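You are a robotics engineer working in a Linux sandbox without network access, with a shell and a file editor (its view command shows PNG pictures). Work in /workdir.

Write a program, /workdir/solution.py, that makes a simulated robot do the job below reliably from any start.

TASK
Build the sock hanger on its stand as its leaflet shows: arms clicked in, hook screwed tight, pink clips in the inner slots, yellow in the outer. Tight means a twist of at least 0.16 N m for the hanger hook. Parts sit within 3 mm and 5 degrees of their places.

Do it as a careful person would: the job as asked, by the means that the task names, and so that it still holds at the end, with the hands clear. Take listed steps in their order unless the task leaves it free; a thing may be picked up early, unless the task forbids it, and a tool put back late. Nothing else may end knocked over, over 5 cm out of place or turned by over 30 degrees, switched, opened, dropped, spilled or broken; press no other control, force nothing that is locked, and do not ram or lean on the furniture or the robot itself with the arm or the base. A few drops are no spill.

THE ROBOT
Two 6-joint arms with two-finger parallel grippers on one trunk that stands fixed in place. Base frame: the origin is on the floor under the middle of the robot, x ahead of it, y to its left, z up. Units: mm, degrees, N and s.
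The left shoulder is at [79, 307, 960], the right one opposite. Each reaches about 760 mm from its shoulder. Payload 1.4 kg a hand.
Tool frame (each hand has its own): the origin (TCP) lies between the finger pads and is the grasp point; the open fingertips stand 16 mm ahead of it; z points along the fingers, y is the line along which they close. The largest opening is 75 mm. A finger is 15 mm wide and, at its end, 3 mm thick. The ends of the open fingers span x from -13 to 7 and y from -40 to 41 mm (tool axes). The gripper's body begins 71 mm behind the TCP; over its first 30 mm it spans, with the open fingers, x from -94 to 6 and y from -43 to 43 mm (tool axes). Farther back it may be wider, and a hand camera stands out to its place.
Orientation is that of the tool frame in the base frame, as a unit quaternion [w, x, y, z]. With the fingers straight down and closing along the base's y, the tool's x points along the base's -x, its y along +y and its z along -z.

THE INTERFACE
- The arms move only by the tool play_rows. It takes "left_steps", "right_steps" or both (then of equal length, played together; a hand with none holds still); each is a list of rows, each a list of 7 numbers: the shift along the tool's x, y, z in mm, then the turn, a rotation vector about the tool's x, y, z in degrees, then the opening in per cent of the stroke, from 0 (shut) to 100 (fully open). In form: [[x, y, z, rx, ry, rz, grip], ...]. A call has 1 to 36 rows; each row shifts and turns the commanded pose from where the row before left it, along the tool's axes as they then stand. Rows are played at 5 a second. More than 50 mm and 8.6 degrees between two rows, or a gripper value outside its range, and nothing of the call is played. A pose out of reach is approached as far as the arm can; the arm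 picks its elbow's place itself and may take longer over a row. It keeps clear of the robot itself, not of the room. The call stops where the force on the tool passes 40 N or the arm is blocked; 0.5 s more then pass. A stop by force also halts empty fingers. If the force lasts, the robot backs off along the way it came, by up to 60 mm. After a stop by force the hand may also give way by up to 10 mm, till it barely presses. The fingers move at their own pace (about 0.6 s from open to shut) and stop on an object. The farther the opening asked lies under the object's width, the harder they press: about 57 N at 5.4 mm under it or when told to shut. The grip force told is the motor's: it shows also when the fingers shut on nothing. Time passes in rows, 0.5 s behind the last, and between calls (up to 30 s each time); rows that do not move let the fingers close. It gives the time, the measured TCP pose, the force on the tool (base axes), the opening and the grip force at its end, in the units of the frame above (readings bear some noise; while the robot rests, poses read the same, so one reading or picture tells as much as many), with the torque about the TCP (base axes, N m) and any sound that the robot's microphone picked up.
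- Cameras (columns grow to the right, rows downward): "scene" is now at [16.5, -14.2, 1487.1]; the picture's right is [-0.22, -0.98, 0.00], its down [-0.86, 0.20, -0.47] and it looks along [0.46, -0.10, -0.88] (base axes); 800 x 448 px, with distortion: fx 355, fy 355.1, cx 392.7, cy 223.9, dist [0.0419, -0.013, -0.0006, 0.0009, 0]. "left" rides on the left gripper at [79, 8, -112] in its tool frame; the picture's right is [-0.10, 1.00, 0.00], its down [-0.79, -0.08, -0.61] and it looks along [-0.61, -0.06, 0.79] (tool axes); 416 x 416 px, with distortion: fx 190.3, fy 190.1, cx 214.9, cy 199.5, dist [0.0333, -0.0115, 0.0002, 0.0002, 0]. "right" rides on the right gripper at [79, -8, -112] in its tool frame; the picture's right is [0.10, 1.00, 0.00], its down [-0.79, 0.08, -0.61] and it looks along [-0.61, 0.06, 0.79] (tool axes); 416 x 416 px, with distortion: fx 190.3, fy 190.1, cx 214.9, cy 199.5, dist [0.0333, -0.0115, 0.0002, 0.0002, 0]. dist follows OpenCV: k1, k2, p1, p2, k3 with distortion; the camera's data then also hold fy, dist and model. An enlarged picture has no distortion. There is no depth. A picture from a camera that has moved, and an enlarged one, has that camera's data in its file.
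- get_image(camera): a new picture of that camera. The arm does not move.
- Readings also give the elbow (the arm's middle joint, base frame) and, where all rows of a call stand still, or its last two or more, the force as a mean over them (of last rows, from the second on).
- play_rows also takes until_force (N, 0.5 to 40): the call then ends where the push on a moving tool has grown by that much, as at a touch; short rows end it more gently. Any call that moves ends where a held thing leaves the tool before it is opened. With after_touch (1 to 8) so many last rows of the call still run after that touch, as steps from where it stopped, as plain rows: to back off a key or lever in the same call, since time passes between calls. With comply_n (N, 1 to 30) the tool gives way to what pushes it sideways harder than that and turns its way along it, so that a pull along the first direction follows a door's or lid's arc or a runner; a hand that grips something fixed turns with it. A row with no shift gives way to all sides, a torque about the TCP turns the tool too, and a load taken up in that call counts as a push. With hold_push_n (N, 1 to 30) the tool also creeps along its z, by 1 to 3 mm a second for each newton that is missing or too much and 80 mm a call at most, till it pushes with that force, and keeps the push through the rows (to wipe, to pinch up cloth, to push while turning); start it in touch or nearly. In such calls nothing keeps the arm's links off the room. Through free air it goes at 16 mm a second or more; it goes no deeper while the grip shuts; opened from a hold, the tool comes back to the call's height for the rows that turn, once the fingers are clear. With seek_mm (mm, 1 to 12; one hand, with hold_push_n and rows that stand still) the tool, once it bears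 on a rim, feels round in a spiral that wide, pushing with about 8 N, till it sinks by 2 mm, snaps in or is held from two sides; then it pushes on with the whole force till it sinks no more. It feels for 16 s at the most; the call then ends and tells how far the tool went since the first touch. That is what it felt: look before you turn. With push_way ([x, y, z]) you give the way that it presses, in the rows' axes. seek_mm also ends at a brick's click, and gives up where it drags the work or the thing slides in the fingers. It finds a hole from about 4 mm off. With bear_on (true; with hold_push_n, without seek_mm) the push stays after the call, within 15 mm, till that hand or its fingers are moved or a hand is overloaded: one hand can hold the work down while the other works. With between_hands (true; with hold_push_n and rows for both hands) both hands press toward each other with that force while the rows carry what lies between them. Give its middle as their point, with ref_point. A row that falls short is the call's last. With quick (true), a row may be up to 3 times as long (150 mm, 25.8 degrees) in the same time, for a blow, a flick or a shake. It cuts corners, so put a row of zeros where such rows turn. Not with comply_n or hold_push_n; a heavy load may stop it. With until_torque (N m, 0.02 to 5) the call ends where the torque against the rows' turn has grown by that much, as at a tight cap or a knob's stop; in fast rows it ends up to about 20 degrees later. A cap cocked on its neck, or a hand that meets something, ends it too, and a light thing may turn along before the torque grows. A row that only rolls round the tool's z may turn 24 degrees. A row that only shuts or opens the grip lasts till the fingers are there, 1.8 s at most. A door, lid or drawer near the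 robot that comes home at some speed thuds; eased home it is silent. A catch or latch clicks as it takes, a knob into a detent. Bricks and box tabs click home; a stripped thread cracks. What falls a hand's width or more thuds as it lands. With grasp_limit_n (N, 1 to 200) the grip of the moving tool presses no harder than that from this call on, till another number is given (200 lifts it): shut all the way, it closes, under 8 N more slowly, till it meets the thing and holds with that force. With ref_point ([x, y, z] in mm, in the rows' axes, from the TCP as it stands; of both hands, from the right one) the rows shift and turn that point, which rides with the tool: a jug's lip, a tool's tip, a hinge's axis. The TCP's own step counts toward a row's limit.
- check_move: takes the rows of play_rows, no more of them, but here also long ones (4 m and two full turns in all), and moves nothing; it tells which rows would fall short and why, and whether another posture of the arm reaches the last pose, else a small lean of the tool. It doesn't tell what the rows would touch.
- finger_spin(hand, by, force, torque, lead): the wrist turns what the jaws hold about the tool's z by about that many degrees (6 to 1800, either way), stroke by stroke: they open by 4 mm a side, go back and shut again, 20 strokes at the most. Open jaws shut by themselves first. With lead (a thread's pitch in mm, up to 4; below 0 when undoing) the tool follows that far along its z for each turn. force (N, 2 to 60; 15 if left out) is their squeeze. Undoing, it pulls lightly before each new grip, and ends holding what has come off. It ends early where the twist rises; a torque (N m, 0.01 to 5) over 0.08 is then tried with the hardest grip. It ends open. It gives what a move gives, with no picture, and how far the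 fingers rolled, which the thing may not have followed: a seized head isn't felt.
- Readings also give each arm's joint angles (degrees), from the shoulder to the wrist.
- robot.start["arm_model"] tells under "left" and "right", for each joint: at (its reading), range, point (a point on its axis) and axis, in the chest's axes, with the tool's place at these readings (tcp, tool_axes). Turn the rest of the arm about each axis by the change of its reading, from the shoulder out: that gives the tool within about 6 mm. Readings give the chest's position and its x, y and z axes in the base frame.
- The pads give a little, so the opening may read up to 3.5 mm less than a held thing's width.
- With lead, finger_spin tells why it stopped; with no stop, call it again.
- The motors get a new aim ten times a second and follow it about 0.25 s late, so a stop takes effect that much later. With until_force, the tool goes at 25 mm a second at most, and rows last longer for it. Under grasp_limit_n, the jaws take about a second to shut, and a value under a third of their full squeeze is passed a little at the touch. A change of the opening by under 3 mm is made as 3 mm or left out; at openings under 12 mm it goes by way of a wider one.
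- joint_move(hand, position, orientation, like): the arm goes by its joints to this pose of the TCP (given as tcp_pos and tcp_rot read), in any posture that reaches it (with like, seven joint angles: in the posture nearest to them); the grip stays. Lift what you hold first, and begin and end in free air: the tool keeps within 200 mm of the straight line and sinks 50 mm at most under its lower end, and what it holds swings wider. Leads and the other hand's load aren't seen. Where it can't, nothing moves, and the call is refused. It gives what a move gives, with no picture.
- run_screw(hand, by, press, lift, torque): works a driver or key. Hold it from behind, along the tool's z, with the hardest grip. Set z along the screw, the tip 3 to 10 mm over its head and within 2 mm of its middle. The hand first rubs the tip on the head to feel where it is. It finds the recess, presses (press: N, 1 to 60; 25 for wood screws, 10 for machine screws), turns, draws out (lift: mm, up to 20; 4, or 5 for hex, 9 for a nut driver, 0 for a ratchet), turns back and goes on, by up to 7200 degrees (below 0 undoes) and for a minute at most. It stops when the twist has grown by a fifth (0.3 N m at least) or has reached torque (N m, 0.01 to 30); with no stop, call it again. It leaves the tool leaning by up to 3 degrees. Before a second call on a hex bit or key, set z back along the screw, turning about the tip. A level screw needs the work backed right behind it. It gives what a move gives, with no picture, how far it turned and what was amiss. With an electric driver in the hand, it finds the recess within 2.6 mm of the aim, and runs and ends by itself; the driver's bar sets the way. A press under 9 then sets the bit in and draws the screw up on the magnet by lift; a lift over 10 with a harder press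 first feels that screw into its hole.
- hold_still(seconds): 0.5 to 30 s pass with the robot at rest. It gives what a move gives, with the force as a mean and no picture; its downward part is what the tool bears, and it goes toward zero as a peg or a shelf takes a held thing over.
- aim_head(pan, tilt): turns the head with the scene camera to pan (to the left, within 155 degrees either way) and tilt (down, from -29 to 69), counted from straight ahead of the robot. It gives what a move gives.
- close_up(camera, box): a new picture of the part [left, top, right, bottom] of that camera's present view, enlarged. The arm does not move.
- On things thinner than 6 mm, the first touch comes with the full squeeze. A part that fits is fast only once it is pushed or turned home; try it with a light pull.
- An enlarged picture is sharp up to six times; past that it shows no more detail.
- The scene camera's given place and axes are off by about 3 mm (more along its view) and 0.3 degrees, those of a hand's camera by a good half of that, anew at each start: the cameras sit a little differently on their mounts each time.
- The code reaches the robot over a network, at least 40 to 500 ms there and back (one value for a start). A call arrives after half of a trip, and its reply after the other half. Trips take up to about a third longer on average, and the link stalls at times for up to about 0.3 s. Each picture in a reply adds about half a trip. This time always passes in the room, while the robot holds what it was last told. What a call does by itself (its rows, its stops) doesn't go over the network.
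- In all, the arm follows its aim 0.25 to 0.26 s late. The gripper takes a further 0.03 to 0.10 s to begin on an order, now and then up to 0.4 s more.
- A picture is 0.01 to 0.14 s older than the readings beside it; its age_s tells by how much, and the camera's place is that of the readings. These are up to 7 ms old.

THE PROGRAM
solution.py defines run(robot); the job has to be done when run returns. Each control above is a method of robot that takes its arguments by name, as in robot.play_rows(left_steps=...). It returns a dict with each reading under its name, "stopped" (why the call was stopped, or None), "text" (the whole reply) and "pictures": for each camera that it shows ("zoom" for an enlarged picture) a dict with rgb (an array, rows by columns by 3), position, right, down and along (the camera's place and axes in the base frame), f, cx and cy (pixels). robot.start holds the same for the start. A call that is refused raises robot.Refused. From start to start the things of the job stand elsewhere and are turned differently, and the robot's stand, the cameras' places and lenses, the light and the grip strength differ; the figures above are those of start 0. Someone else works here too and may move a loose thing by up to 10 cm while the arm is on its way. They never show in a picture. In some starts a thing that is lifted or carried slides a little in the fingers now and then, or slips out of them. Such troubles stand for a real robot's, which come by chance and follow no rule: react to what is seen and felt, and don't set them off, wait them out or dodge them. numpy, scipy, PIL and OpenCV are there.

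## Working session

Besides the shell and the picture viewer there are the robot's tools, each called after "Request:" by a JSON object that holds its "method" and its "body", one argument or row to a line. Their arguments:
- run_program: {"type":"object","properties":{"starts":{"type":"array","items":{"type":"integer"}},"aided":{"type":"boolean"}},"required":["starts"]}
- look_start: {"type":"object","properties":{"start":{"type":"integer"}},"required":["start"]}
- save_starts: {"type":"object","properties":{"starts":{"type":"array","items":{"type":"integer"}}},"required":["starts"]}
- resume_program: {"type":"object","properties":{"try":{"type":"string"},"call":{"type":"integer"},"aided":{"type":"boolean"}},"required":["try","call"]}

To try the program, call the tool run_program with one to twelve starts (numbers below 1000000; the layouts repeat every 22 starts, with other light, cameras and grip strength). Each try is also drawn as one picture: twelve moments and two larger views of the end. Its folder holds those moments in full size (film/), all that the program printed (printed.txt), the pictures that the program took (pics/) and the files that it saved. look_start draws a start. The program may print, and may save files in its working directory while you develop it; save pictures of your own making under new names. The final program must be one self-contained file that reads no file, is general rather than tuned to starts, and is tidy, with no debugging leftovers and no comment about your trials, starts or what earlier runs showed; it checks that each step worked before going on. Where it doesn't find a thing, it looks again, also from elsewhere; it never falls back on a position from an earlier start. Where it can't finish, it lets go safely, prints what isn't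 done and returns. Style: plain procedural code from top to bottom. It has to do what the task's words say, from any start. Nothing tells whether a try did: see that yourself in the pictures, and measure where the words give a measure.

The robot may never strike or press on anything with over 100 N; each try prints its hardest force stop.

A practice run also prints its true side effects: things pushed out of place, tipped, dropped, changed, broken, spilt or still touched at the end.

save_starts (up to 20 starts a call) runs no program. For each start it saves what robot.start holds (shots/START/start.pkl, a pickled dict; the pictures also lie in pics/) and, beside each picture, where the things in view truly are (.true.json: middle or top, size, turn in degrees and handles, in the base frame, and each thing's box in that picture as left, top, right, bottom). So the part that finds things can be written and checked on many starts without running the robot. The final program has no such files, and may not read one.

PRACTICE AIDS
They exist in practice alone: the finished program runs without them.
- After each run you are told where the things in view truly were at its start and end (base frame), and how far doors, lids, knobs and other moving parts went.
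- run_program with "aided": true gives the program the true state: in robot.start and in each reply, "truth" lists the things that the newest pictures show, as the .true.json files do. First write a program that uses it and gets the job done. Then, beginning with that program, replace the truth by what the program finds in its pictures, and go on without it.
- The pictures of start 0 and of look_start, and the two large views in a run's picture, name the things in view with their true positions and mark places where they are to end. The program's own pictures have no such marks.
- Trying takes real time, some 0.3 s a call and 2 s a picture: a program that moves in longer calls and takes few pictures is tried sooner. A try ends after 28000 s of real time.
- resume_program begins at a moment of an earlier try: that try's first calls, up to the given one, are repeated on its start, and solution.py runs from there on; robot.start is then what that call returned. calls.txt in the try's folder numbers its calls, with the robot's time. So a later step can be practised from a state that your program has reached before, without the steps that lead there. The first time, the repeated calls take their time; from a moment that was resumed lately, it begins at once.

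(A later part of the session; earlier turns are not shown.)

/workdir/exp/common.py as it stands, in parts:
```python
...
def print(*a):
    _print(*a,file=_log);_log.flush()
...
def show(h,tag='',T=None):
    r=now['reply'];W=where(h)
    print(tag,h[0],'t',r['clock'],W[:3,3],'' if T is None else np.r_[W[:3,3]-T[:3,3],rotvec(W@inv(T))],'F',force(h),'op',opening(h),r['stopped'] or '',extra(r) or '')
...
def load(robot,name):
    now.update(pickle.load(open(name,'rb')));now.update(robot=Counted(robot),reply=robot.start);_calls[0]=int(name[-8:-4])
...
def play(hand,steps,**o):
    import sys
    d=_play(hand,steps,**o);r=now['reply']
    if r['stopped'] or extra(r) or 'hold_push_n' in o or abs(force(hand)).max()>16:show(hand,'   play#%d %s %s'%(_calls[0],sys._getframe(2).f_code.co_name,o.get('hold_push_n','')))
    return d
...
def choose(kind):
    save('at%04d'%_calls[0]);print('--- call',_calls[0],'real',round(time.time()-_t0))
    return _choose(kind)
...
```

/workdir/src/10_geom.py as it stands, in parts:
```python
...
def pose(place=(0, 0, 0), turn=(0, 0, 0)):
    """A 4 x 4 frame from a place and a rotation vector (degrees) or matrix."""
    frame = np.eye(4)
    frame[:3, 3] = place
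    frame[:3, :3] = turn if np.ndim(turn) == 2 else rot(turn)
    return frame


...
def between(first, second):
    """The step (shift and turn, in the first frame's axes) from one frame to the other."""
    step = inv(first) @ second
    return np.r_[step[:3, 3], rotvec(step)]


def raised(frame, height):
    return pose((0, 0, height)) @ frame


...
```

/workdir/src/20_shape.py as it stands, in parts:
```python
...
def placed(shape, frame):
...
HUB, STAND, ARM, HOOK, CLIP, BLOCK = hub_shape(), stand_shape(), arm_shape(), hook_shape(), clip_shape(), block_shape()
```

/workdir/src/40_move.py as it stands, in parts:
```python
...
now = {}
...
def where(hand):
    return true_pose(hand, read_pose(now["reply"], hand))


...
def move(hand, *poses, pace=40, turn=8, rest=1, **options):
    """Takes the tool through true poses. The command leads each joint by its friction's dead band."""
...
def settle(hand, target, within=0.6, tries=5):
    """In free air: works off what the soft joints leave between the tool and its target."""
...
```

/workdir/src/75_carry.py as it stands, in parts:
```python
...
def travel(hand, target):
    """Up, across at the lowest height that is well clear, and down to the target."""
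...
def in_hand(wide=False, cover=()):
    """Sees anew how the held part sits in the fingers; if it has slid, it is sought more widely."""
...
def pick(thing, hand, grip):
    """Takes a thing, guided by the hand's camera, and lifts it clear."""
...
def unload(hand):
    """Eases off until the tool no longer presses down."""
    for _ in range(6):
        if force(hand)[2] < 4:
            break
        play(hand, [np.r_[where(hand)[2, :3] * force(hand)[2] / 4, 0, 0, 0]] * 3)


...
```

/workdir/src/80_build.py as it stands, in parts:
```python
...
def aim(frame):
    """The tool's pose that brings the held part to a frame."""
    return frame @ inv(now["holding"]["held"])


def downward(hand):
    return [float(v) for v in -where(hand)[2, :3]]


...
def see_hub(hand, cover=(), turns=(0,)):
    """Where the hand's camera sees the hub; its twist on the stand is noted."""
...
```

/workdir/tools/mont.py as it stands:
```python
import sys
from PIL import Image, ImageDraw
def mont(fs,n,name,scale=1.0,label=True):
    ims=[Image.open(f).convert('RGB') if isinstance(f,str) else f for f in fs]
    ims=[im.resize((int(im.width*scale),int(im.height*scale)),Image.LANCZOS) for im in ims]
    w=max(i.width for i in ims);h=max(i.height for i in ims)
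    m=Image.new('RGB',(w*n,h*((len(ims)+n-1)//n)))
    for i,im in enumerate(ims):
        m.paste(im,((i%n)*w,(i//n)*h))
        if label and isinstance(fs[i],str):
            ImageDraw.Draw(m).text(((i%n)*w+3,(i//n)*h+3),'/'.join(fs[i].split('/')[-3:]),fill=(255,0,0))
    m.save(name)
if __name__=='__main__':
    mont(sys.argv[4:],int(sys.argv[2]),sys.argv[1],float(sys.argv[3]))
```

```bash
cd /workdir; cat src/80_build.py; cat exp/common.py tools/build.sh tools/resume.sh tools/ov.sh tools/lg.sh tools/sub.py tools/d1.py
```

```text
# ---------------------------------------------------------------- putting parts in their places

def aim(frame):
    """The tool's pose that brings the held part to a frame."""
    return frame @ inv(now["holding"]["held"])


def downward(hand):
    return [float(v) for v in -where(hand)[2, :3]]


def built_shape():
    """The hub with the roots of its arms, in the hub's frame."""
    root = ARM[0][ARM[0][:, 0] < 62], ARM[1]
    return joined(HUB, *[placed(root, spin(60 * k)) for kind, k in now["built"] if kind == "arm"])


def see_hub(hand, cover=(), turns=(0,)):
    """Where the hand's camera sees the hub; its twist on the stand is noted."""
    for turns, reach in ((turns, 5), ((0, -4, 4, -8, 8, -13), 10)):
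        fit = sight(hand, built_shape(), [hanger() @ spin(turn) for turn in turns], reach, (3, 3, 3, 0.7, 0.7, 4), cover, HUB[0][::9, :3])
        if fit["share"] > 0.6:
            now["twist"] = between(now["hub"], fit["frame"])[5]
            return fit["frame"]
    raise Trouble("the hand's camera does not make out the hub")


def onto_table(hand, stop, slant):
    """Sets the held part down on the table."""
    kind = stop["kind"]
    pivot = aim(stop["frame"]) @ pose((0, 0, 12))
    frame = pivot @ pose(turn=(0, -slant, 0)) @ inv(pivot) @ stop["frame"]
    frame = raised(frame, TABLE - apply(frame, KIT[kind]["bulk"])[:, 2].min())
    travel(hand, raised(aim(frame), 30))
    in_hand()
    tool = over_table(aim(frame), KIT[kind]["wide"], TABLE)
    move(hand, raised(tool, 8), pace=10)
    move(hand, raised(tool, -0.5), pace=3)
    unload(hand)
    release(hand, KIT[kind]["wide"])
    now["things"].append(stop)
    stop["frame"] = find(hand, stop, stop["frame"], 15)


def press(hand, *pushes):
    """Presses down with one force after the other, and tells whether a click was heard."""
    heard = False
    for push in pushes:
        if not heard:
            play(hand, [np.zeros(6)] * 8, hold_push_n=push, push_way=downward(hand))
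            heard = "snap" in now["reply"]["text"] or "click" in now["reply"]["text"]
    return heard


def press_with_fingertips(thing):
    """Presses on the root of an arm that stands loose in its pocket."""
    root, maps = thing["local"] @ (25, 0, 9, 1), reliefs()
    ways = [(heading, tilt) for heading in range(0, 360, 15) for tilt in range(10, 55, 10)]
    pokes = np.array([tool_pose(root[:3], 60 * thing["name"][1] + heading, tilt) @ pose((-5.5, 0, -16)) for heading, tilt in ways])
    habit = [2 * np.sin(np.radians(heading)) ** 2 + (tilt / 40) ** 2 for heading, tilt in ways]
    cost = np.array([effort(hand, raised(hanger() @ pokes, 2), 0, maps) + habit for hand in HANDS])
    i, j = np.unravel_index(cost.argmin(), cost.shape)
    hand = HANDS[i]
    if cost.min() == np.inf:
        return False
    park(other(hand))
    now["width"][hand] = 0
    travel(hand, raised(hanger() @ pokes[j], 15))
    tool = see_hub(hand) @ pokes[j]
    settle(hand, raised(tool, 5))
    heard = press(hand, 10, 26, 30)
    unload(hand)
    move(hand, raised(tool, 30), pace=12)
    return heard


def into_pocket(hand, stop):
    """Lines an arm's peg up with its pocket, lowers it in and presses it home."""
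    travel(hand, raised(aim(stop["frame"]), 22))
    for _ in range(4):
        for height in (14.5, 12):
            hub = see_hub(hand, placed(ARM, in_hand())[1])
            tool = aim(hub @ stop["local"])
            settle(hand, raised(tool, height), 0.5)
        move(hand, raised(tool, 7), raised(tool, 0), pace=2.5)
        show(hand, "down", tool)
        press(hand, 10)
        if where(hand)[2, 3] - tool[2, 3] < 3:
            break
        unload(hand)
        move(hand, raised(tool, 18), pace=6)
    else:
        raise Trouble("an arm does not enter its pocket")
    heard = press(hand, 26, 30)
    unload(hand)
    release(hand, 20)
    arm = now["built"][stop["name"]] = on_hanger(*stop["name"])
    if not (heard or press_with_fingertips(arm) or press_with_fingertips(arm)):
        raise Trouble("an arm does not click in")


def see_slot(hand, stop, cover=(), reach=6):
    """Where the hand's camera sees the arm that holds a slot."""
    k, radius = stop["name"][1], SLOT_RADIUS[stop["kind"]]
    frame = hanger() @ spin(60 * k)
    hung = [part for thing in now["built"].values() if thing["site"] == "slot" and thing["name"][1] == k
            for part in placed(CLIP, frame_of(thing))[1]]
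    for turns in ((0,), (0, -3, 3, -6, 6)):
        fit = sight(hand, ARM, [hanger() @ spin(60 * k + turn) for turn in turns], reach, (3, 3, 3, 1, 1, 1.5), list(cover) + hung,
                    column(oblong(45, 136, -12, 9), 0, 9))
        if fit["share"] > 0.6:
            now["twist"] += np.degrees(apply(inv(frame) @ fit["frame"], (radius, 0, 9))[1] / radius) * 0.8
            return fit["frame"] @ spin(-60 * k)
    raise Trouble("the hand's camera does not make out an arm's slot")


def into_slot(hand, stop):
    """Slides a clip's stem into its slot from the side and lets its head down on the arm."""
    def tool(hub, out, up):
        return pose(slot_way(stop) * out + UP * up) @ aim(hub @ stop["local"])

    travel(hand, tool(hanger(), 29, 7))
    for out in (21, 15):
        hub = see_slot(hand, stop, placed(CLIP, in_hand())[1])
        settle(hand, tool(hub, out, 6), 0.6)
    for out, up in ((7, 6), (-1.3, 5), (-1.3, 0.5)):
        if not move(hand, tool(hub, out, up), pace=3):
            raise Trouble("a clip met something on its way into the slot")
    release(hand, 26, 25)
    if "bound" in stop:
        now["things"].append(stop)
    else:
        now["built"][stop["name"]] = stop
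    clip = find(hand, stop, hub @ stop["local"], 4)
    print("seat", between(see_slot(hand, stop, placed(CLIP, clip)[1]) @ stop["local"], clip))


def heading_of(tool):
    return bearing(tool[:3, 1]) - 90


def wind(hand, axis, angle, **options):
    """Swings the tool about an upright axis, clockwise by the angle."""
    start, count = where(hand), int(abs(angle) / 6) + 1
    return move(hand, *[pose(axis) @ spin(-angle * (i + 1) / count) @ pose(-axis) @ start for i in range(count)], **options)


def onto_stud(hand, stop):
    """Sets the hook on the stud and starts its thread under a light push."""
    travel(hand, raised(aim(stop["frame"]), 22))
    for height in (10, 6):
        hook = in_hand()
        hub = see_hub(hand, placed(HOOK, hook)[1])
        tool = aim(hub @ stop["local"])
        settle(hand, raised(tool, height), 0.5)
    move(hand, raised(tool, -1), pace=2)
    axis, maps = hub[:3, 3], reliefs()
    swings = np.array([pose(axis) @ spin(-angle) @ pose(-axis) @ tool for angle in range(10, 130, 10)])
    angle = 10 * np.append(np.isinf(effort(hand, swings, 64, maps)), True).argmax()
    wind(hand, axis, angle, hold_push_n=4, push_way=downward(hand))
    unload(hand)
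    frame = where(hand) @ now["holding"]["held"]
    release(hand, 66, 20)
    now["built"][stop["name"]] = on_hanger("hook", 0, bearing(frame[:3, 0]) - bearing(hanger()[:3, 0]))
    screw_tight()


def screwing_grip():
    """The hand, the tilt and the range of headings that give the longest strokes at the stud."""
    headings, maps, best = np.arange(-150, 151, 5), reliefs(now["built"]["hook", 0]), (0,)
    for hand, tilt in itertools.product(HANDS, range(30, 55, 5)):
        tools = np.array([collar_grip(10, heading, tilt) for heading in headings])
        free = effort(hand, tools, 66, maps, ((0, 0, 8),)) < 3.5
        for good, run in itertools.groupby(headings, lambda heading: free[headings == heading][0]):
            run = list(run)
            if good:
                best = max(best, (min(run[-1] - run[0], 150) - tilt / 2, hand, tilt, run[0], run[-1]))
    if best[0] < 40:
        raise Trouble("no hand has room to turn the hook")
    return best[1:]


def collar_grip(height, heading, tilt):
    return tool_pose(now["hub"][:3, 3] + UP * (height + 10), heading, tilt) @ pose((0, 0, -12))


def see_hook(hand, yaw, height):
    """How the hook stands on the stud: its bearing and its height over the hub."""
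    hub = see_hub(hand, placed(HOOK, spin(yaw, now["hub"][:3, 3] + UP * height))[1], (0, -4, 4))
    guess = hub @ spin(yaw - bearing(hub[:3, 0]), UP * height)
    fit = sight(hand, HOOK, [guess @ spin(turn) for turn in (0, -12, 12)], 2, (0.3, 0.3, 2, 0.3, 0.3, 8))
    if fit["share"] < 0.5:
        raise Trouble("the hook is not seen on the stud")
    return bearing(fit["frame"][:3, 0]), between(hub, fit["frame"])[2]


def screw_tight():
    """Turns the hook stroke by stroke. The hub gives on its stand like a spring, so its twist shows the torque."""
    hook = now["built"]["hook", 0]
    hand, tilt, last, first = screwing_grip()
    print("screwing", hand, tilt, last, first)
    yaw, height, axis, running = bearing(frame_of(hook)[:3, 0]), hook["local"][2, 3], now["hub"][:3, 3], []
    park(other(hand))
    now["width"][hand] = 66
    travel(hand, raised(collar_grip(height, first, tilt), 25))
    yaw, height = see_hook(hand, yaw, height)
    heading = first
    for stroke in range(60):
        start = max(a for a in range(last, first + 1, 5) if abs(wrap(yaw - a, 180)) < 46)
        move(hand, *[collar_grip(height, a, tilt) for a in np.linspace(heading, start, int(abs(start - heading) / 6) + 2)])
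        set_width(hand, 0)
        heading = start
        while heading > last + 3:
            angle = min(heading - last, 150 if height > 11.3 else 30 if height > 10.7 else 8)
            move(hand, *[collar_grip(height, a, tilt) for a in np.linspace(heading, heading - angle, int(angle / 6) + 2)[1:]], until_torque=0.3)
            turned = wrap(heading - heading_of(where(hand)))
            heading -= turned
            yaw, height = see_hook(hand, yaw - turned, height)
            running.append(now["twist"])
            print("stroke", stroke, round(heading), round(yaw), round(height, 2), round(now["twist"], 1), now["reply"][hand + "_ft_torque"][2], now["reply"]["stopped"])
            if now["twist"] < np.median(running) - 3.8 and height < 10.8:
                wind(hand, axis, now["twist"] - 1)
                release(hand, 66, 25)
                yaw, height = see_hook(hand, yaw + 8, height)
                hook["local"] = spin(yaw - bearing(hanger()[:3, 0]), UP * height)
                return
        set_width(hand, 66, 3)
    raise Trouble("the hook does not get tight")


# ---------------------------------------------------------------- the job

def bring(kind):
    thing, hand, grip, stop, slant = choose(kind)
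    print(now["reply"]["clock"], kind, thing["site"], frame_of(thing)[:3, 3].round(), hand, "->", stop["site"], stop.get("name"), "via" * ("bound" in stop), now.pop("log"))
    pick(thing, hand, grip)
    if stop["site"] == "table":
        onto_table(hand, stop, slant)
    else:
        dict(pocket=into_pocket, stud=onto_stud, slot=into_slot)[stop["site"]](hand, stop)


def lay_down(hand):
    """Lays what the hand holds on a free spot of the table."""
    maps, load = reliefs(), np.vstack([load_of(hand), hand_points(30)[0]])
    tools = np.array([tool_pose(spot, heading, tilt) for spot in free_spots(maps)[:5] for heading in range(-90, 91, 30) for tilt in (10, 30, 50)])
    tools = np.array([raised(tool, TABLE + 2 - apply(tool, load)[:, 2].min()) for tool in tools])
    cost = effort(hand, tools, 64, maps) + tools[:, 2, 3] / 10 + [100 * (maps[2][cells(apply(tool, load))].max() > TABLE) for tool in tools]
    tool = tools[cost.argmin()]
    travel(hand, raised(tool, 30))
    move(hand, tool, pace=6)
    unload(hand)
    release(hand, KIT[now["holding"]["kind"]]["wide"])


def free_hands():
    """Sets down what is held and takes both hands out of the way."""
    for hand in HANDS:
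        if size(where(hand)[:3, 3] - rest_pose(hand)[:3, 3]) > 40:
            unload(hand)
            if gripping(hand):
                move(hand, raised(where(hand), 25), pace=8)
                lay_down(hand)
            else:
                release(hand, max(opening(hand), 20))
            park(hand)


def build(kind):
    """Brings all parts of a kind to their places; after a setback it looks anew and goes on."""
    setbacks = 0
    while open_goals(kind):
        try:
            bring(kind)
        except Trouble as trouble:
            print("SETBACK", trouble)
            setbacks += 1
            if setbacks > 3:
                raise
            free_hands()
            survey()


def run(robot):
    get_ready(robot)
    survey()
    job()


def job():
    for kind in COUNTS:
        build(kind)
    free_hands()
import pickle,os,time,traceback
np.set_printoptions(precision=2,suppress=True,linewidth=170)
_log=open('log.txt','w');_print=print
def print(*a):
    _print(*a,file=_log);_log.flush()
def extra(r):
    return [l for l in r['text'].split('\n') if l and not l.startswith(('left_','right_','clock','chest','head','left joints','right joints','stops so far'))]
def show(h,tag='',T=None):
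    r=now['reply'];W=where(h)
    print(tag,h[0],'t',r['clock'],W[:3,3],'' if T is None else np.r_[W[:3,3]-T[:3,3],rotvec(W@inv(T))],'F',force(h),'op',opening(h),r['stopped'] or '',extra(r) or '')
def save(name):
    pickle.dump({k:v for k,v in now.items() if k!='robot'},open(name+'.pkl','wb'))
def load(robot,name):
    now.update(pickle.load(open(name,'rb')));now.update(robot=Counted(robot),reply=robot.start);_calls[0]=int(name[-8:-4])
def snap(cam,P,r,tag=''):
    C=eye_of(cam);pts=apply(inv(C),np.array(P,float)+np.vstack([np.eye(3),-np.eye(3)])*r)
    return close_up(cam,pts,2)
def draw(p,m,X,cover=(),scale=2,im=None,col=(255,0,0)):
    if im is None:im=cv2.resize(p['rgb'],None,fx=scale,fy=scale,interpolation=cv2.INTER_CUBIC)
    for u in in_sight(p,m,X,cover)[1]:
        cv2.circle(im,tuple(int(v) for v in((u+.5)*scale-.5)*16),12,col,-1,cv2.LINE_AA,4)
    return im
_sight=sight;_n=[0];_calls=[0]
class Counted:
    def __init__(s,r):s.r=r;s.start=r.start;s.Refused=r.Refused
    def __getattr__(s,k):
        f=getattr(s.r,k)
        def g(**a):
            _calls[0]+=1;return f(**a)
        return g
def sight(camera,shape,guesses,reach,give,cover=(),focus=None):
    import sys
    f=_sight(camera,shape,guesses,reach,give,cover,focus);_n[0]+=1
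    if 'picture' in f:
        im=draw(f['picture'],shape,f['view'],f['cover'],1.5);cv2.putText(im,f"{_n[0]} {f['share']:.2f} {f['count']}",(5,30),0,1,(0,255,0),2)
        cv2.imwrite(f'fit{_n[0]:03d}.jpg',im[:,:,::-1],[1,80])
    print('   fit',_n[0],sys._getframe(1).f_code.co_name,camera[0],round(f['share'],2),f['count'],between(guesses[0],f['frame']))
    return f
_play=play
def play(hand,steps,**o):
    import sys
    d=_play(hand,steps,**o);r=now['reply']
    if r['stopped'] or extra(r) or 'hold_push_n' in o or abs(force(hand)).max()>16:show(hand,'   play#%d %s %s'%(_calls[0],sys._getframe(2).f_code.co_name,o.get('hold_push_n','')))
    return d
_choose=choose
def choose(kind):
    save('at%04d'%_calls[0]);print('--- call',_calls[0],'real',round(time.time()-_t0))
    return _choose(kind)
_run=run;_t0=time.time()
def run(robot):
    try:
        (main if 'main' in globals() else lambda r:_run(Counted(r)))(robot)
    except Exception:
        t=traceback.format_exc();print(t);_print(t[-130:])
    _print([l[8:60].strip() for l in open('log.txt') if l.startswith('SETBACK')]);_print('calls',_calls[0],'real',round(time.time()-_t0),'built',len(now.get('built',())))
#!/bin/bash
# build.sh [experiment.py]
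cd /workdir; cat src/*.py "$@" > solution.py; python3 -m py_compile solution.py && wc -l solution.py
#!/bin/bash
# resume.sh RUN CALL [exp]
cd /workdir; printf "def main(robot):\n    load(robot,'/workdir/runs/$1/at%04d.pkl');job()\n" $2 > /tmp/resume.py; tools/build.sh exp/common.py /tmp/resume.py $3
#!/bin/bash
grep -v '^ *File\|^    [ ~^a-z(]\|^$\|^   fit\|^   play\|^down\|^stroke' /workdir/runs/$1/log.txt | sed 's/  */ /g' | awk '/^--- call/{printf "#%s ",$3;next}1' | cut -c1-130
#!/bin/bash
# lg.sh RUN from-call to-call : log between the given planning moments
awk -v a=$2 -v b=${3:-99999} '/^--- call/{c=$3} c>=a&&c<=b' /workdir/runs/$1/log.txt | grep -v '^ *File\|^    [ ~^a-z(]\|^$' | sed 's/  */ /g' | cut -c1-${W:-170}
def sub(p,a,b):
    p='/workdir/src/'+[f for f in __import__('os').listdir('/workdir/src') if f.startswith(p)][0] if p[0].isdigit() else p
    s=open(p).read();assert s.count(a)==1,(p,s.count(a),a);open(p,'w').write(s.replace(a,b))
exec(open('/workdir/tools/dev.py').read())
now.update(pickle.load(open(f'/workdir/runs/{sys.argv[1]}/at{int(sys.argv[2]):04d}.pkl','rb')))
print('twist',now['twist'],now['hub'][:3,3],bearing(now['hub'][:3,0]),now['built']['hook',0]['local'][:3,3],bearing(frame_of(now['built']['hook',0])[:3,0]))
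thing,hand,G,stop,slant=choose('pink')
T=pose(slot_way(stop)*29+UP*7)@stop['frame']@G;S=raised(thing['frame']@G,40);print(hand,stop['name'],T[:3,3],heading_of(T),lean(T),slot_way(stop))
now['things'].remove(thing) if 0 else now.update(things=[t for t in now['things'] if t is not thing])
now['holding']=dict(hand=hand,kind='pink',held=inv(G));maps=reliefs()
for h in np.arange(min(S[2,3],T[2,3]),1070,20):
    p=crossing(hand,S,T,h);r=room(hand,raised(p,-14),12,maps,load_of(hand));print(round(h),r,(p[-1][:3,3]-T[:3,3]).round(),between(p[-1],T)[3:].round())
    if r.min()==3:break
```

```bash
cd /workdir; for s in 0 1 3 4 6; do echo "== $s"; tools/ov.sh 029_start$s | cut -c1-110 | head -30; done; cat tools/dev.py tools/fits.py
```

```text
== 0
#50 55.3 arm table [301. 200. 737.] left -> table None via [11.0, 8.8, 0.0, 0.0, 0.4, 4.2]
#72 90.8 arm table [304. -39. 734.] right -> pocket ('arm', 0) [4.0, 7.1, 0.0, 0.0, 0.4, 4.2]
#105 134.7 arm table [349. 204. 737.] right -> pocket ('arm', 4) [0.0, 0.4]
SETBACK a arm part is not where it was seen
#121 150.3 arm table [349. 204. 737.] right -> pocket ('arm', 4) [0.0, 0.4]
SETBACK a arm part is not where it was seen
#137 175.3 arm table [349. 204. 737.] right -> pocket ('arm', 4) [0.0, 0.4]
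SETBACK a arm part is not where it was seen
#154 201.0 arm table [349. 204. 737.] right -> pocket ('arm', 4) [0.0, 0.4]
SETBACK a arm part is not where it was seen
Traceback (most recent call last):
<run_path>.Trouble: a arm part is not where it was seen
== 1
#50 54.8 arm table [266. 129. 737.] left -> pocket ('arm', 1) [3.1, 7.9, 7.0, 0.1, 0.2, 3.1]
SETBACK an arm does not enter its pocket
#150 167.3 arm table [429. 306. 737.] left -> pocket ('arm', 1) [3.1, 8.1, 7.2, 7.0, 7.2, 3.1]
#187 219.4 arm table [364. 235. 737.] left -> table None via [7.0, 3.1]
#208 249.1 arm table [303. -70. 734.] left -> pocket ('arm', 3) [0.0, 3.1]
#237 291.6 arm table [331. 200. 737.] left -> pocket ('arm', 5) [3.1]
#273 334.1 arm table [396. 270. 737.] left -> table None via [3.1, 8.0, 7.3]
#295 360.1 arm table [447. 434. 734.] left -> pocket ('arm', 2) [3.2, 1.0, 7.5]
#323 400.5 arm table [164. 256. 733.] left -> table None via [14.2, 11.5]
#344 425.3 arm table [326. 186. 732.] left -> pocket ('arm', 0) [3.9, 8.1]
#381 SETBACK no way was found to bring a arm to its place
#394 SETBACK no way was found to bring a arm to its place
#403 SETBACK no way was found to bring a arm to its place
Traceback (most recent call last):
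<run_path>.Trouble: no way was found to bring a arm to its place
== 3
#50 62.5 arm table [ 508. -118. 734.] right -> pocket ('arm', 5) [6.5, 0.6, 0.0, 2.7, 4.9, 9.3]
#85 127.7 arm table [443. 340. 738.] left -> pocket ('arm', 3) [0.6, 2.7]
#123 184.8 arm table [400. 362. 738.] left -> pocket ('arm', 1) [0.4]
#158 234.5 arm table [357. 384. 738.] left -> table None via [11.1, 1.0, 8.5]
#178 266.3 arm table [ 284. -104. 733.] right -> pocket ('arm', 0) [4.1, 1.0, 8.5]
#214 321.5 arm table [571. 273. 738.] left -> table None via [1.0, 8.6]
#236 360.4 arm table [ 378. -169. 733.] right -> pocket ('arm', 4) [1.0, 1.6]
#275 423.3 arm table [528. 295. 738.] left -> pocket ('arm', 2) [1.0]
#310 476.3 hook table [623. 172. 740.] left -> table None via [24.0]
SETBACK the fingers do not hold the hook part
#333 509.4 hook table [621. 171. 741.] left -> table None via [24.8]
#352 554.2 hook table [320. -49. 744.] left -> table None via [10.8]
#373 591.9 hook table [323. 42. 719.] right -> stud ('hook', 0) [0.0]
screwing right 50 -35 90
SETBACK the hand's camera does not make out the hub
#616 969.8 pink hole [ 530. -248. 803.] right -> slot ('pink', 4) via [9.8, 0.1, 0.0, 0.0, 0.0, 1.0]
seat [-0.08 -5.9 3. -8.78 1.53 -5.45]
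#651 1017.3 pink slot [555. -95. 818.] left -> slot ('pink', 0) [1.8, 0.3, 1.0, 0.0, 0.0, 0.3]
SETBACK the pink part is not seen in the fingers
#690 1074.0 pink hole [ 480. -214. 800.] right -> slot ('pink', 2) via [8.5, 0.1, 0.0, 0.0, 0.0, 1.2]
seat [ 1.03 0.06 2.41 0.03 -0.7 1.52]
#726 1124.5 pink slot [492. 23. 818.] left -> slot ('pink', 0) [2.4, 0.0, 0.0, 0.0, 0.0, 5.1]
seat [-0.63 -1.56 1.73 -1.93 0.04 -2.51]
#768 1179.7 pink hole [ 445. -265. 800.] right -> slot ('pink', 5) [0.1, 0.0, 0.0, 0.0, 1.1]
seat [-0.43 1.05 1.81 0.71 -0.1 -1.46]
#799 1224.2 pink hole [ 307. -246. 799.] left -> slot ('pink', 1) [0.0, 0.0, 0.0, 0.0]
SETBACK the pink part is not seen in the fingers
#836 1282.1 pink hole [ 393. -230. 800.] left -> slot ('pink', 1) [0.1, 0.0, 0.0, 0.0]
seat [ 1.62 2.03 2.58 1.46 -0.73 9.64]
#872 1332.2 pink hole [ 358. -281. 799.] right -> slot ('pink', 2) [0.4, 0.0, 0.0]
== 4
#50 72.0 arm table [329. 347. 738.] left -> pocket ('arm', 0) [6.1, 0.0, 0.0, 0.1, 1.0, 4.3]
#141 216.4 arm table [376. 337. 738.] right -> pocket ('arm', 4) [0.0, 4.6]
SETBACK the arm part does not come free
#169 265.6 arm table [379. 339. 738.] right -> pocket ('arm', 4) [0.0, 2.9]
#206 337.3 arm table [565. 297. 738.] left -> pocket ('arm', 2) [0.0]
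#239 396.7 arm table [518. 307. 738.] left -> pocket ('arm', 5) [1.0, 1.3, 5.3]
#274 455.3 arm table [470. 317. 738.] left -> pocket ('arm', 3) [1.0, 1.3]
#308 508.0 arm table [423. 327. 738.] left -> pocket ('arm', 1) [1.0]
#344 566.8 hook table [615. 215. 741.] left -> table None via [22.3]
#367 610.5 hook table [277. 70. 741.] right -> table None via [11.2]
#389 657.4 hook table [302. -76. 719.] left -> stud ('hook', 0) [0.0]
screwing right 30 -45 110
#678 1148.7 pink hole [ 455. -177. 802.] left -> slot ('pink', 0) [1.2, 0.0, 0.0, 0.0, 0.0, 0.0]
seat [ 1.24 2.11 1.28 0.53 -0.65 -0.53]
#713 1209.8 pink hole [ 367. -179. 801.] right -> slot ('pink', 5) [0.0, 0.0, 0.0, 0.0, 0.0]
seat [-0.04 1.99 3.06 0.36 -0.8 -2.36]
#752 1270.9 pink hole [ 279. -181. 801.] left -> slot ('pink', 1) [0.0, 0.0, 0.0, 0.0]
SETBACK the hand's camera does not make out an arm's slot
#788 1331.2 pink hole [ 500. -220. 803.] right -> slot ('pink', 1) [0.0, 0.0, 0.0, 0.0]
SETBACK the hand's camera does not make out an arm's slot
#822 1385.0 pink hole [ 412. -222. 801.] right -> slot ('pink', 1) [0.0, 0.0, 0.0, 0.0]
SETBACK the hand's camera does not make out an arm's slot
#855 1439.1 pink hole [ 324. -224. 800.] left -> slot ('pink', 1) [0.0, 0.0, 0.0, 0.0]
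SETBACK the hand's camera does not make out an arm's slot
Traceback (most recent call last):
<run_path>.Trouble: the hand's camera does not make out an arm's slot
== 6
#50 59.8 arm table [289. 216. 737.] left -> table None via [8.0, 0.1, 0.0, 0.0, 0.0, 4.1]
#69 97.2 arm table [283. -52. 734.] right -> pocket ('arm', 0) [1.0, 0.1, 0.0, 0.0, 0.0, 1.0]
#99 143.5 arm table [335. 201. 737.] right -> pocket ('arm', 4) [0.0, 0.0]
#135 188.8 arm table [427. 173. 738.] right -> pocket ('arm', 2) [0.0]
#165 227.5 arm table [510. 263. 734.] left -> pocket ('arm', 3) [1.1, 7.5, 4.1]
#195 274.4 arm table [523. 147. 733.] left -> table None via [8.3, 4.1]
#217 306.1 arm table [ 268. -133. 733.] left -> pocket ('arm', 1) [1.1, 1.1]
#251 348.7 arm table [477. 161. 732.] left -> pocket ('arm', 5) [4.1]
#280 387.8 hook table [635. 145. 719.] left -> stud ('hook', 0) [0.1]
screwing right 30 -60 115
#557 766.8 pink hole [ 525. -296. 803.] right -> slot ('pink', 0) [1.0, 0.0, 0.0, 0.0, 0.0, 0.0]
SETBACK a pink part is not where it was seen
#604 821.7 pink hole [ 562. -346. 803.] right -> slot ('pink', 1) [0.0, 0.0, 0.0, 0.0, 0.0]
SETBACK the pink part is not seen in the fingers
#641 868.8 pink hole [ 476. -334. 800.] right -> slot ('pink', 1) [0.0, 0.0, 0.0, 0.0, 0.0]
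SETBACK the pink part is not seen in the fingers
#673 910.2 pink hole [ 439. -282. 802.] right -> slot ('pink', 1) [0.0, 0.0, 0.0, 0.0, 0.0]
SETBACK the hand's camera does not make out an arm's slot
Traceback (most recent call last):
<run_path>.Trouble: the hand's camera does not make out an arm's slot
import glob,json,pickle,sys,time,os
for _f in sorted(glob.glob('/workdir/src/*.py')): exec(compile(open(_f).read(),_f,'exec'))
from PIL import Image
sys.path.insert(0,'/workdir/tools')
from mont import mont
np.set_printoptions(precision=2,suppress=True,linewidth=170)
def loadpic(f):
    p=json.load(open(f.replace('.png','.json')))
    p['rgb']=cv2.imread(f)[:,:,::-1].copy()
    return p
def draw(p,m,X,cover=(),scale=2,im=None,col=(255,0,0)):
    if im is None:im=cv2.resize(p['rgb'],None,fx=scale,fy=scale,interpolation=cv2.INTER_CUBIC)
    for u in in_sight(p,m,X,cover)[1]:
        cv2.circle(im,tuple(int(v) for v in((u+.5)*scale-.5)*16),12,col,-1,cv2.LINE_AA,4)
    return im
def sheet(ims,n,scale=1,name='/tmp/a.png'):
    mont([Image.fromarray(i) if isinstance(i,np.ndarray) else i for i in ims],n,name,scale)
import inspect
def defaults(fn):return {k:v.default for k,v in inspect.signature(fn).parameters.items() if v.default is not inspect._empty}
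_ns=[];_mode=[None,0]
def edge(start,end,first,second,curved=False):
    start,end=np.array(start,float),np.array(end,float);n=max(1,round(size(end-start)/1.2))
    if _mode[0]=='rec':_ns.append(n)
    if _mode[0]=='play':n=_ns[_mode[1]];_mode[1]+=1
    return [[*(start+(end-start)*(i+.5)/n),*unit(end-start),*first,*second,curved] for i in range(n)]
def bundle(fn,par,free,obs,Xs,spans,sig=None,psig=3):
    """obs: (picture, group, args, cover, pre) ; view = pre@Xs[group]"""
    X0=list(Xs);par=dict(par);p0=dict(par);nf=len(free);D=np.zeros((len(Xs),6));sig=np.array(sig if sig is not None else [[10]*6]*len(Xs),float)
    for span in spans:
        cache={};A=[];b=[];w=[]
        for p,g,args,cover,pre in obs:
            if args not in cache:
                _ns.clear();_mode[0]='rec';m=fn(*args,**par);J=[]
                for k in free:
                    _mode[:]=['play',0];J.append((fn(*args,**{**par,k:par[k]+.01})[0][:,:3]-m[0][:,:3]))
                _mode[0]=None;cache[args]=m,J
            m,J=cache[args];X=pre@nudged(X0[g],D[g])
            rows,spots,nn=in_sight(p,m,X,cover)
            if len(rows)<5:continue
            off,wt=nearest_edges(p,spots,nn,span);P=m[0][rows,:3]
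            a=np.zeros((len(rows),nf+6*len(Xs)))
            for i,j in enumerate(J):a[:,i]=((pixels(p,apply(X,P+j[rows]))-spots)*nn).sum(1)/.01
            for i,d in enumerate(np.eye(6)*.01):a[:,nf+6*g+i]=((pixels(p,apply(pre@nudged(X0[g],D[g]+d),P))-spots)*nn).sum(1)/.01
            A.append(a);b.append(off);w.append(wt)
        A=np.vstack(A);b=np.concatenate(b);w=np.concatenate(w);K=1/np.r_[[psig]*nf,sig.ravel()]**2;cur=np.r_[[par[k]-p0[k] for k in free],D.ravel()];c=np.zeros(len(K))
        for k in range(10):
            t=.5*w/(1+((A@c-b)/(max(.5,span/4)*(3 if k<3 else 1)))**2)
            c=np.linalg.solve(A.T@(A*t[:,None])+np.diag(K),A.T@(t*b)-K*cur)
        for k,v in zip(free,c):par[k]+=v
        D+=c[nf:].reshape(-1,6)
    print({k:round(float(v),2) for k,v in par.items()},'share',np.mean((abs(A@c-b)<1)&(w>.15)).round(2))
    return par,[nudged(X,d) for X,d in zip(X0,D)],D
def state(s,run=None):
    f=sorted(glob.glob(f'/workdir/runs/{run or "*"}_start{s}/state.pkl'))[0 if run is None else -1]
    now.clear();now.update(pickle.load(open(f,'rb')));return now['pano']
import sys;sys.path.insert(0,'/workdir/tools')
from mont import mont
from PIL import Image
d=sys.argv[1];ims=[]
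for a in sys.argv[2:]:
    r,n=a.split(':') if ':' in a else (d,a)
    ims.append(Image.open(f'/workdir/runs/{r}/fit{int(n):03d}.jpg').resize((480,480)))
mont(ims,min(3,len(ims)),'/tmp/a.png',1)
```

```bash
cd /workdir; ls shots | tr '\n' ' '; python3 - <<'E'
import json,glob
f=glob.glob('/workdir/shots/1/pics/*scene*.true.json')[0]
d=json.load(open(f));print(type(d), str(d)[:1500])
E
W=150 tools/lg.sh 029_start1 50 50 | head -70
```

```text
0 1 10 11 12 13 14 15 16 17 18 19 2 20 21 3 4 5 6 7 8 9 <class 'dict'> {'time_s': 0.0, 'things': [{'name': 'hanger arm', 'centre': [321.0, 73.0, 738.0], 'size': [121.0, 21.0, 21.0], 'yaw': -43.0, 'tilt': 0, 'foot_top_z': [728.0, 748.0], 'box': [417, 213, 459, 230]}, {'name': 'pink hanger clip', 'centre': [418.0, -100.0, 769.0], 'size': [18.0, 13.0, 88.0], 'yaw': -75.0, 'tilt': 0, 'foot_top_z': [725.0, 813.0], 'box': [506, 214, 521, 227]}, {'name': 'yellow hanger clip', 'centre': [429.0, -142.0, 769.0], 'size': [18.0, 13.0, 88.0], 'yaw': -75.0, 'tilt': 0, 'foot_top_z': [725.0, 813.0], 'box': [521, 219, 539, 231]}, {'name': 'hanger arm', 'centre': [228.0, 293.0, 726.0], 'size': [121.0, 21.0, 21.0], 'yaw': 33.0, 'tilt': 6, 'foot_top_z': [710.0, 742.0], 'box': [354, 193, 362, 224]}, {'name': 'pink hanger clip', 'centre': [472.0, -131.0, 769.0], 'size': [18.0, 13.0, 88.0], 'yaw': -75.0, 'tilt': 0, 'foot_top_z': [725.0, 813.0], 'box': [524, 204, 540, 217]}, {'name': 'yellow hanger clip', 'centre': [460.0, -88.0, 769.0], 'size': [18.0, 13.0, 88.0], 'yaw': -75.0, 'tilt': 0, 'foot_top_z': [725.0, 813.0], 'box': [508, 200, 523, 213]}, {'name': 'hanger arm', 'centre': [386.0, 144.0, 738.0], 'size': [121.0, 21.0, 21.0], 'yaw': -43.0, 'tilt': 0, 'foot_top_z': [728.0, 748.0], 'box': [408, 185, 449, 201]}, {'name': 'pink hanger clip', 'centre': [503.0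, -77.0, 769.0], 'size': [18.0, 13.0, 88.0], 'yaw': -75.0, 'tilt': 0, 'foot_top_z': [725.0, 813.0], 'box': [511, 186, 526, 200]}, {'name': 'yellow hanger clip', 'centre': [514.0, -119.0, 769.0], 'size': [18.0, 13.
--- call 50 real 50
54.8 arm table [266. 129. 737.] left -> pocket ('arm', 1) [3.1, 7.9, 7.0, 0.1, 0.2, 3.1]
 fit 1 find l 0.97 292 [-0.61 -0.33 0.09 1.02 0.09 0.03]
 fit 2 find l 0.9 262 [-0.13 -0.27 1.21 -0.97 0.74 0.04]
 fit 3 in_hand l 0.99 91 [ 0.46 -0.59 1.1 -0.53 -0.07 0.39]
 fit 4 in_hand l 0.98 81 [ 0.42 0.22 -0.6 0.03 -0.2 -0.33]
 fit 5 see_hub l 0.91 510 [ 0.61 -0.18 1.36 -0.25 -0.08 0.05]
 fit 6 in_hand l 1.0 81 [ 0.15 0.03 -0.54 -0. -0.29 -0.1 ]
 fit 7 see_hub l 0.92 486 [ 1.6 1.41 0.27 -0.2 0.05 0.14]
down l t 92.4 [552.92 127.44 836.16] [-0.39 -1.67 6.72 -1.19 0.23 -0.01] F [-3.4 2.2 9.6] op 10.9 
 play#77 into_pocket 10 l t 94.6 [552.81 127.56 835.74] F [ 0.9 3.4 10.9] op 10.9 
 fit 8 in_hand l 0.99 80 [ 0.06 0.05 -0.19 0.03 -0.09 -0.06]
 fit 9 see_hub l 0.94 518 [ 2.03 1.08 1.03 -0.16 -0.2 -0.25]
 fit 10 in_hand l 1.0 80 [ 0.03 0.01 -0.19 0.01 -0.12 -0.02]
 fit 11 see_hub l 0.92 509 [ 0.76 -0.63 1.13 -0.2 -0.15 -0.27]
down l t 110.4 [551.91 126.33 837.32] [-1.29 -0.52 6.71 -1.14 -0.16 0.17] F [ 5.5 3.1 10.4] op 10.9 
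 play#96 into_pocket 10 l t 112.5 [551.91 126.43 836.83] F [ 4.9 2.6 11.7] op 10.9 
 fit 12 in_hand l 0.99 79 [ 0.18 -0.1 -0.45 0.03 -0.16 0.06]
 fit 13 see_hub l 0.9 503 [ 0.69 -0.44 0.76 -0.2 -0.16 0.07]
 fit 14 in_hand l 1.0 80 [-0.12 0.12 0.35 -0.03 0.16 -0.09]
 fit 15 see_hub l 0.92 483 [ 1.63 1.1 0.46 -0.22 -0.03 0.06]
down l t 126.8 [552.91 127.46 836.34] [-0.64 -1.26 6.34 -1.29 0.34 0.26] F [ 2.4 2.3 10.3] op 10.9 
 play#114 into_pocket 10 l t 129.0 [552.81 127.46 835.94] F [ 4.3 3.3 12.8] op 10.9 
 fit 16 in_hand l 0.97 80 [-0.04 0.02 0.16 0.17 0.12 -0.04]
 fit 17 see_hub l 0.91 507 [ 2.07 1.04 1.04 -0.11 -0.25 -0.44]
 fit 18 in_hand l 1.0 80 [-0.03 0.02 0.01 -0.06 -0.02 -0.01]
 fit 19 see_hub l 0.92 516 [ 0.25 -0.78 -0.05 -0.05 -0.06 -0.21]
down l t 142.0 [552.82 126.52 836.63] [-0.18 0.07 7.17 -0.88 0.34 0.16] F [ 5.7 2.8 12.1] op 10.9 
 play#130 into_pocket 10 l t 144.1 [552.82 126.63 836.22] F [ 2.5 4.5 11.8] op 10.9 
SETBACK an arm does not enter its pocket
```

```bash
cd /workdir; python3 tools/fits.py 029_start1 6 7 10 11 18 19; python3 - <<'E'
import json,glob
f=glob.glob('/workdir/shots/1/pics/*scene*.true.json')[0]
d=json.load(open(f));print([t for t in d['things'] if 'clip' not in t['name'] and 'arm' not in t['name']], [k for k in d])
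E
```

```text
[] ['time_s', 'things']
```

View /tmp/a.png

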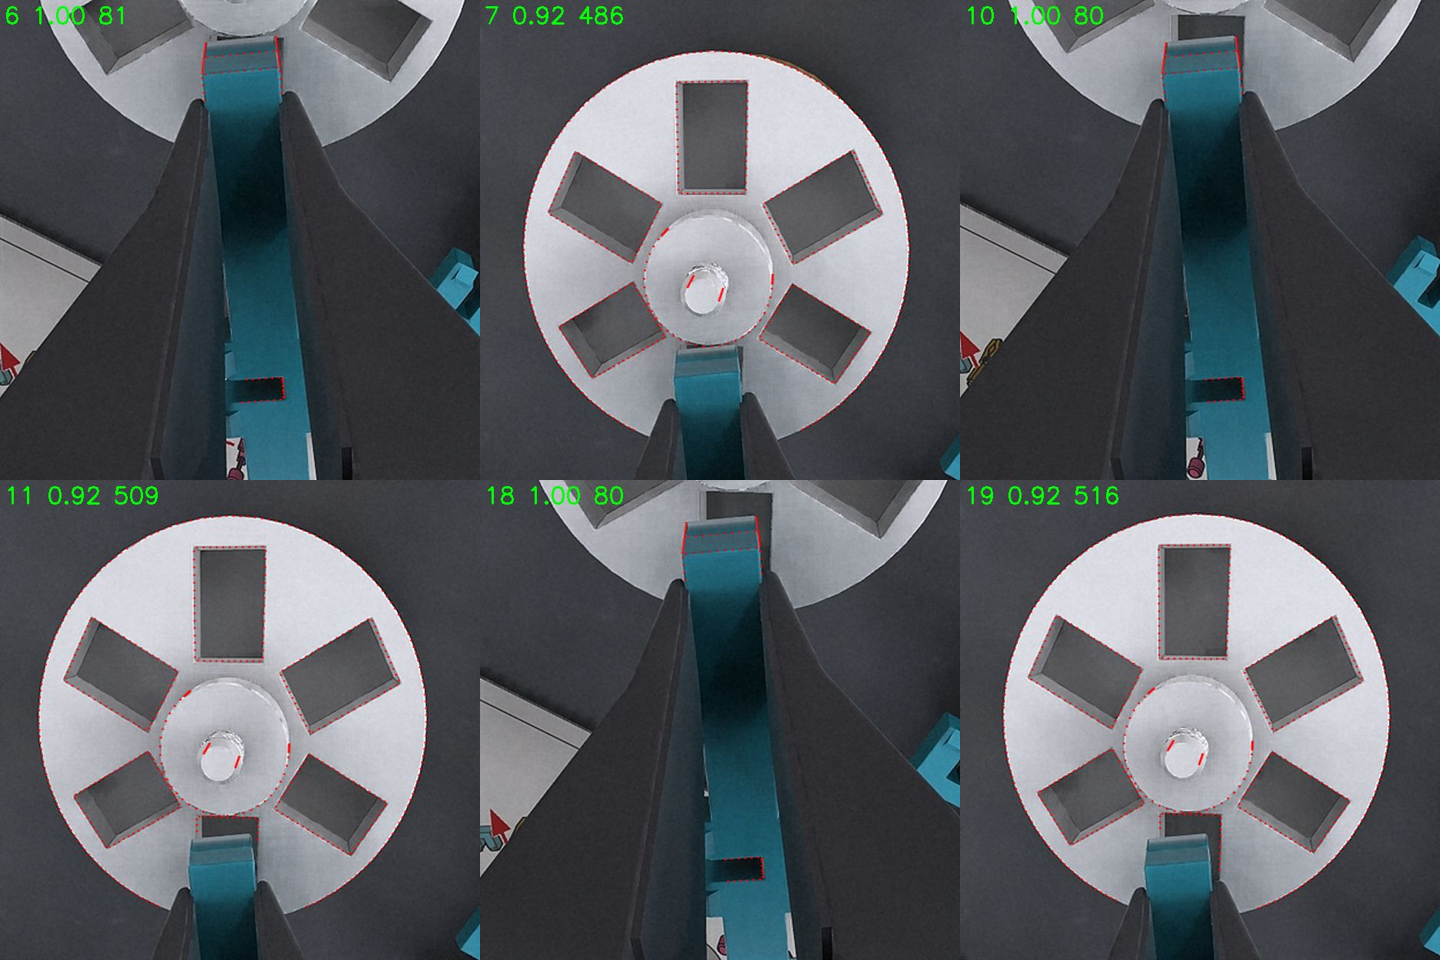

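```bash
cd /workdir; cat > exp/q1.py <<'E'
def main(robot):
    load(robot,'/workdir/runs/029_start1/at0050.pkl')
    thing,hand,grip,stop,slant=choose('arm')
    pick(thing,hand,grip)
    travel(hand, raised(aim(stop["frame"]), 22))
    for off in ((0,0),(2.5,0),(-2.5,0),(0,2.5),(0,-2.5),(2,2),(-2,2),(0,0)):
        hub = see_hub(hand, placed(ARM, in_hand())[1])
        tool = aim(hub @ stop["local"]@pose((*off,0)))
        settle(hand, raised(tool, 13), 0.5)
        move(hand, raised(tool, 7), pace=2.5)
        show(hand,'DOWN %s'%(off,),tool)
        A=in_hand();H=see_hub(hand,placed(ARM,A)[1]);print('  rel',between(H@stop['local']@pose((24,0,-10)),A@pose((24,0,-10))))
        play(hand,[np.zeros(6)]*3,hold_push_n=10,push_way=downward(hand),seek_mm=4)
        show(hand,'SEEK',tool)
        A=in_hand();H=see_hub(hand,placed(ARM,A)[1]);print('  rel',between(H@stop['local']@pose((24,0,-10)),A@pose((24,0,-10))),'twist',now['twist'])
        unload(hand)
        move(hand, raised(where(hand), 18), pace=6)
        show(hand,'UP',tool)
E
tools/build.sh exp/common.py exp/q1.py
```

```text
1684 solution.py
```

Request:
{"method": "resume_program", "body": {
  "try": "029_start1",
  "call": 50
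}}

```text
start 1: the program ran to its end; ended at 284 s after 132 calls; force stops 0; side effects: sh arm0 is still touched; picture: runs/030_start1/film.png
truly, at the start (base frame, mm): hanger arm middle [321.0, 73.0, 738.0], turned -43.0 degrees; pink hanger clip middle [418.0, -100.0, 769.0], turned -75.0 degrees; yellow hanger clip middle [429.0, -142.0, 769.0], turned -75.0 degrees; hanger arm middle [228.0, 293.0, 726.0], turned 33.0 degrees; pink hanger clip middle [472.0, -131.0, 769.0], turned -75.0 degrees; yellow hanger clip middle [460.0, -88.0, 769.0], turned -75.0 degrees; hanger arm middle [386.0, 144.0, 738.0], turned -43.0 degrees; pink hanger clip middle [503.0, -77.0, 769.0], turned -75.0 degrees; yellow hanger clip middle [514.0, -119.0, 769.0], turned -75.0 degrees; hanger arm middle [418.0, 179.0, 738.0], turned -43.0 degrees; pink hanger clip middle [557.0, -108.0, 769.0], turned -75.0 degrees; yellow hanger clip middle [545.0, -65.0, 769.0], turned -75.0 degrees; hanger arm middle [451.0, 214.0, 738.0], turned -43.0 degrees; pink hanger clip middle [588.0, -54.0, 769.0], turned -75.0 degrees; yellow hanger clip middle [599.0, -96.0, 769.0], turned -75.0 degrees; hanger arm middle [484.0, 249.0, 738.0], turned -43.0 degrees
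truly, at the end (base frame, mm): hanger arm middle [554.0, 167.0, 834.0], turned 81.0 degrees; pink hanger clip middle [418.0, -100.0, 769.0], turned -75.0 degrees; yellow hanger clip middle [429.0, -142.0, 769.0], turned -75.0 degrees; hanger arm middle [228.0, 293.0, 726.0], turned 33.0 degrees; pink hanger clip middle [472.0, -131.0, 769.0], turned -75.0 degrees; yellow hanger clip middle [460.0, -88.0, 769.0], turned -75.0 degrees; hanger arm middle [386.0, 144.0, 738.0], turned -43.0 degrees; pink hanger clip middle [503.0, -77.0, 769.0], turned -75.0 degrees; yellow hanger clip middle [514.0, -119.0, 769.0], turned -75.0 degrees; hanger arm middle [418.0, 179.0, 738.0], turned -43.0 degrees; pink hanger clip middle [557.0, -108.0, 769.0], turned -75.0 degrees; yellow hanger clip middle [545.0, -65.0, 769.0], turned -75.0 degrees; hanger arm middle [451.0, 214.0, 738.0], turned -43.0 degrees; pink hanger clip middle [588.0, -54.0, 769.0], turned -75.0 degrees; yellow hanger clip middle [599.0, -96.0, 769.0], turned -75.0 degrees; hanger arm middle [484.0, 249.0, 738.0], turned -43.0 degrees
[]
calls 182 real 269 built 0
```

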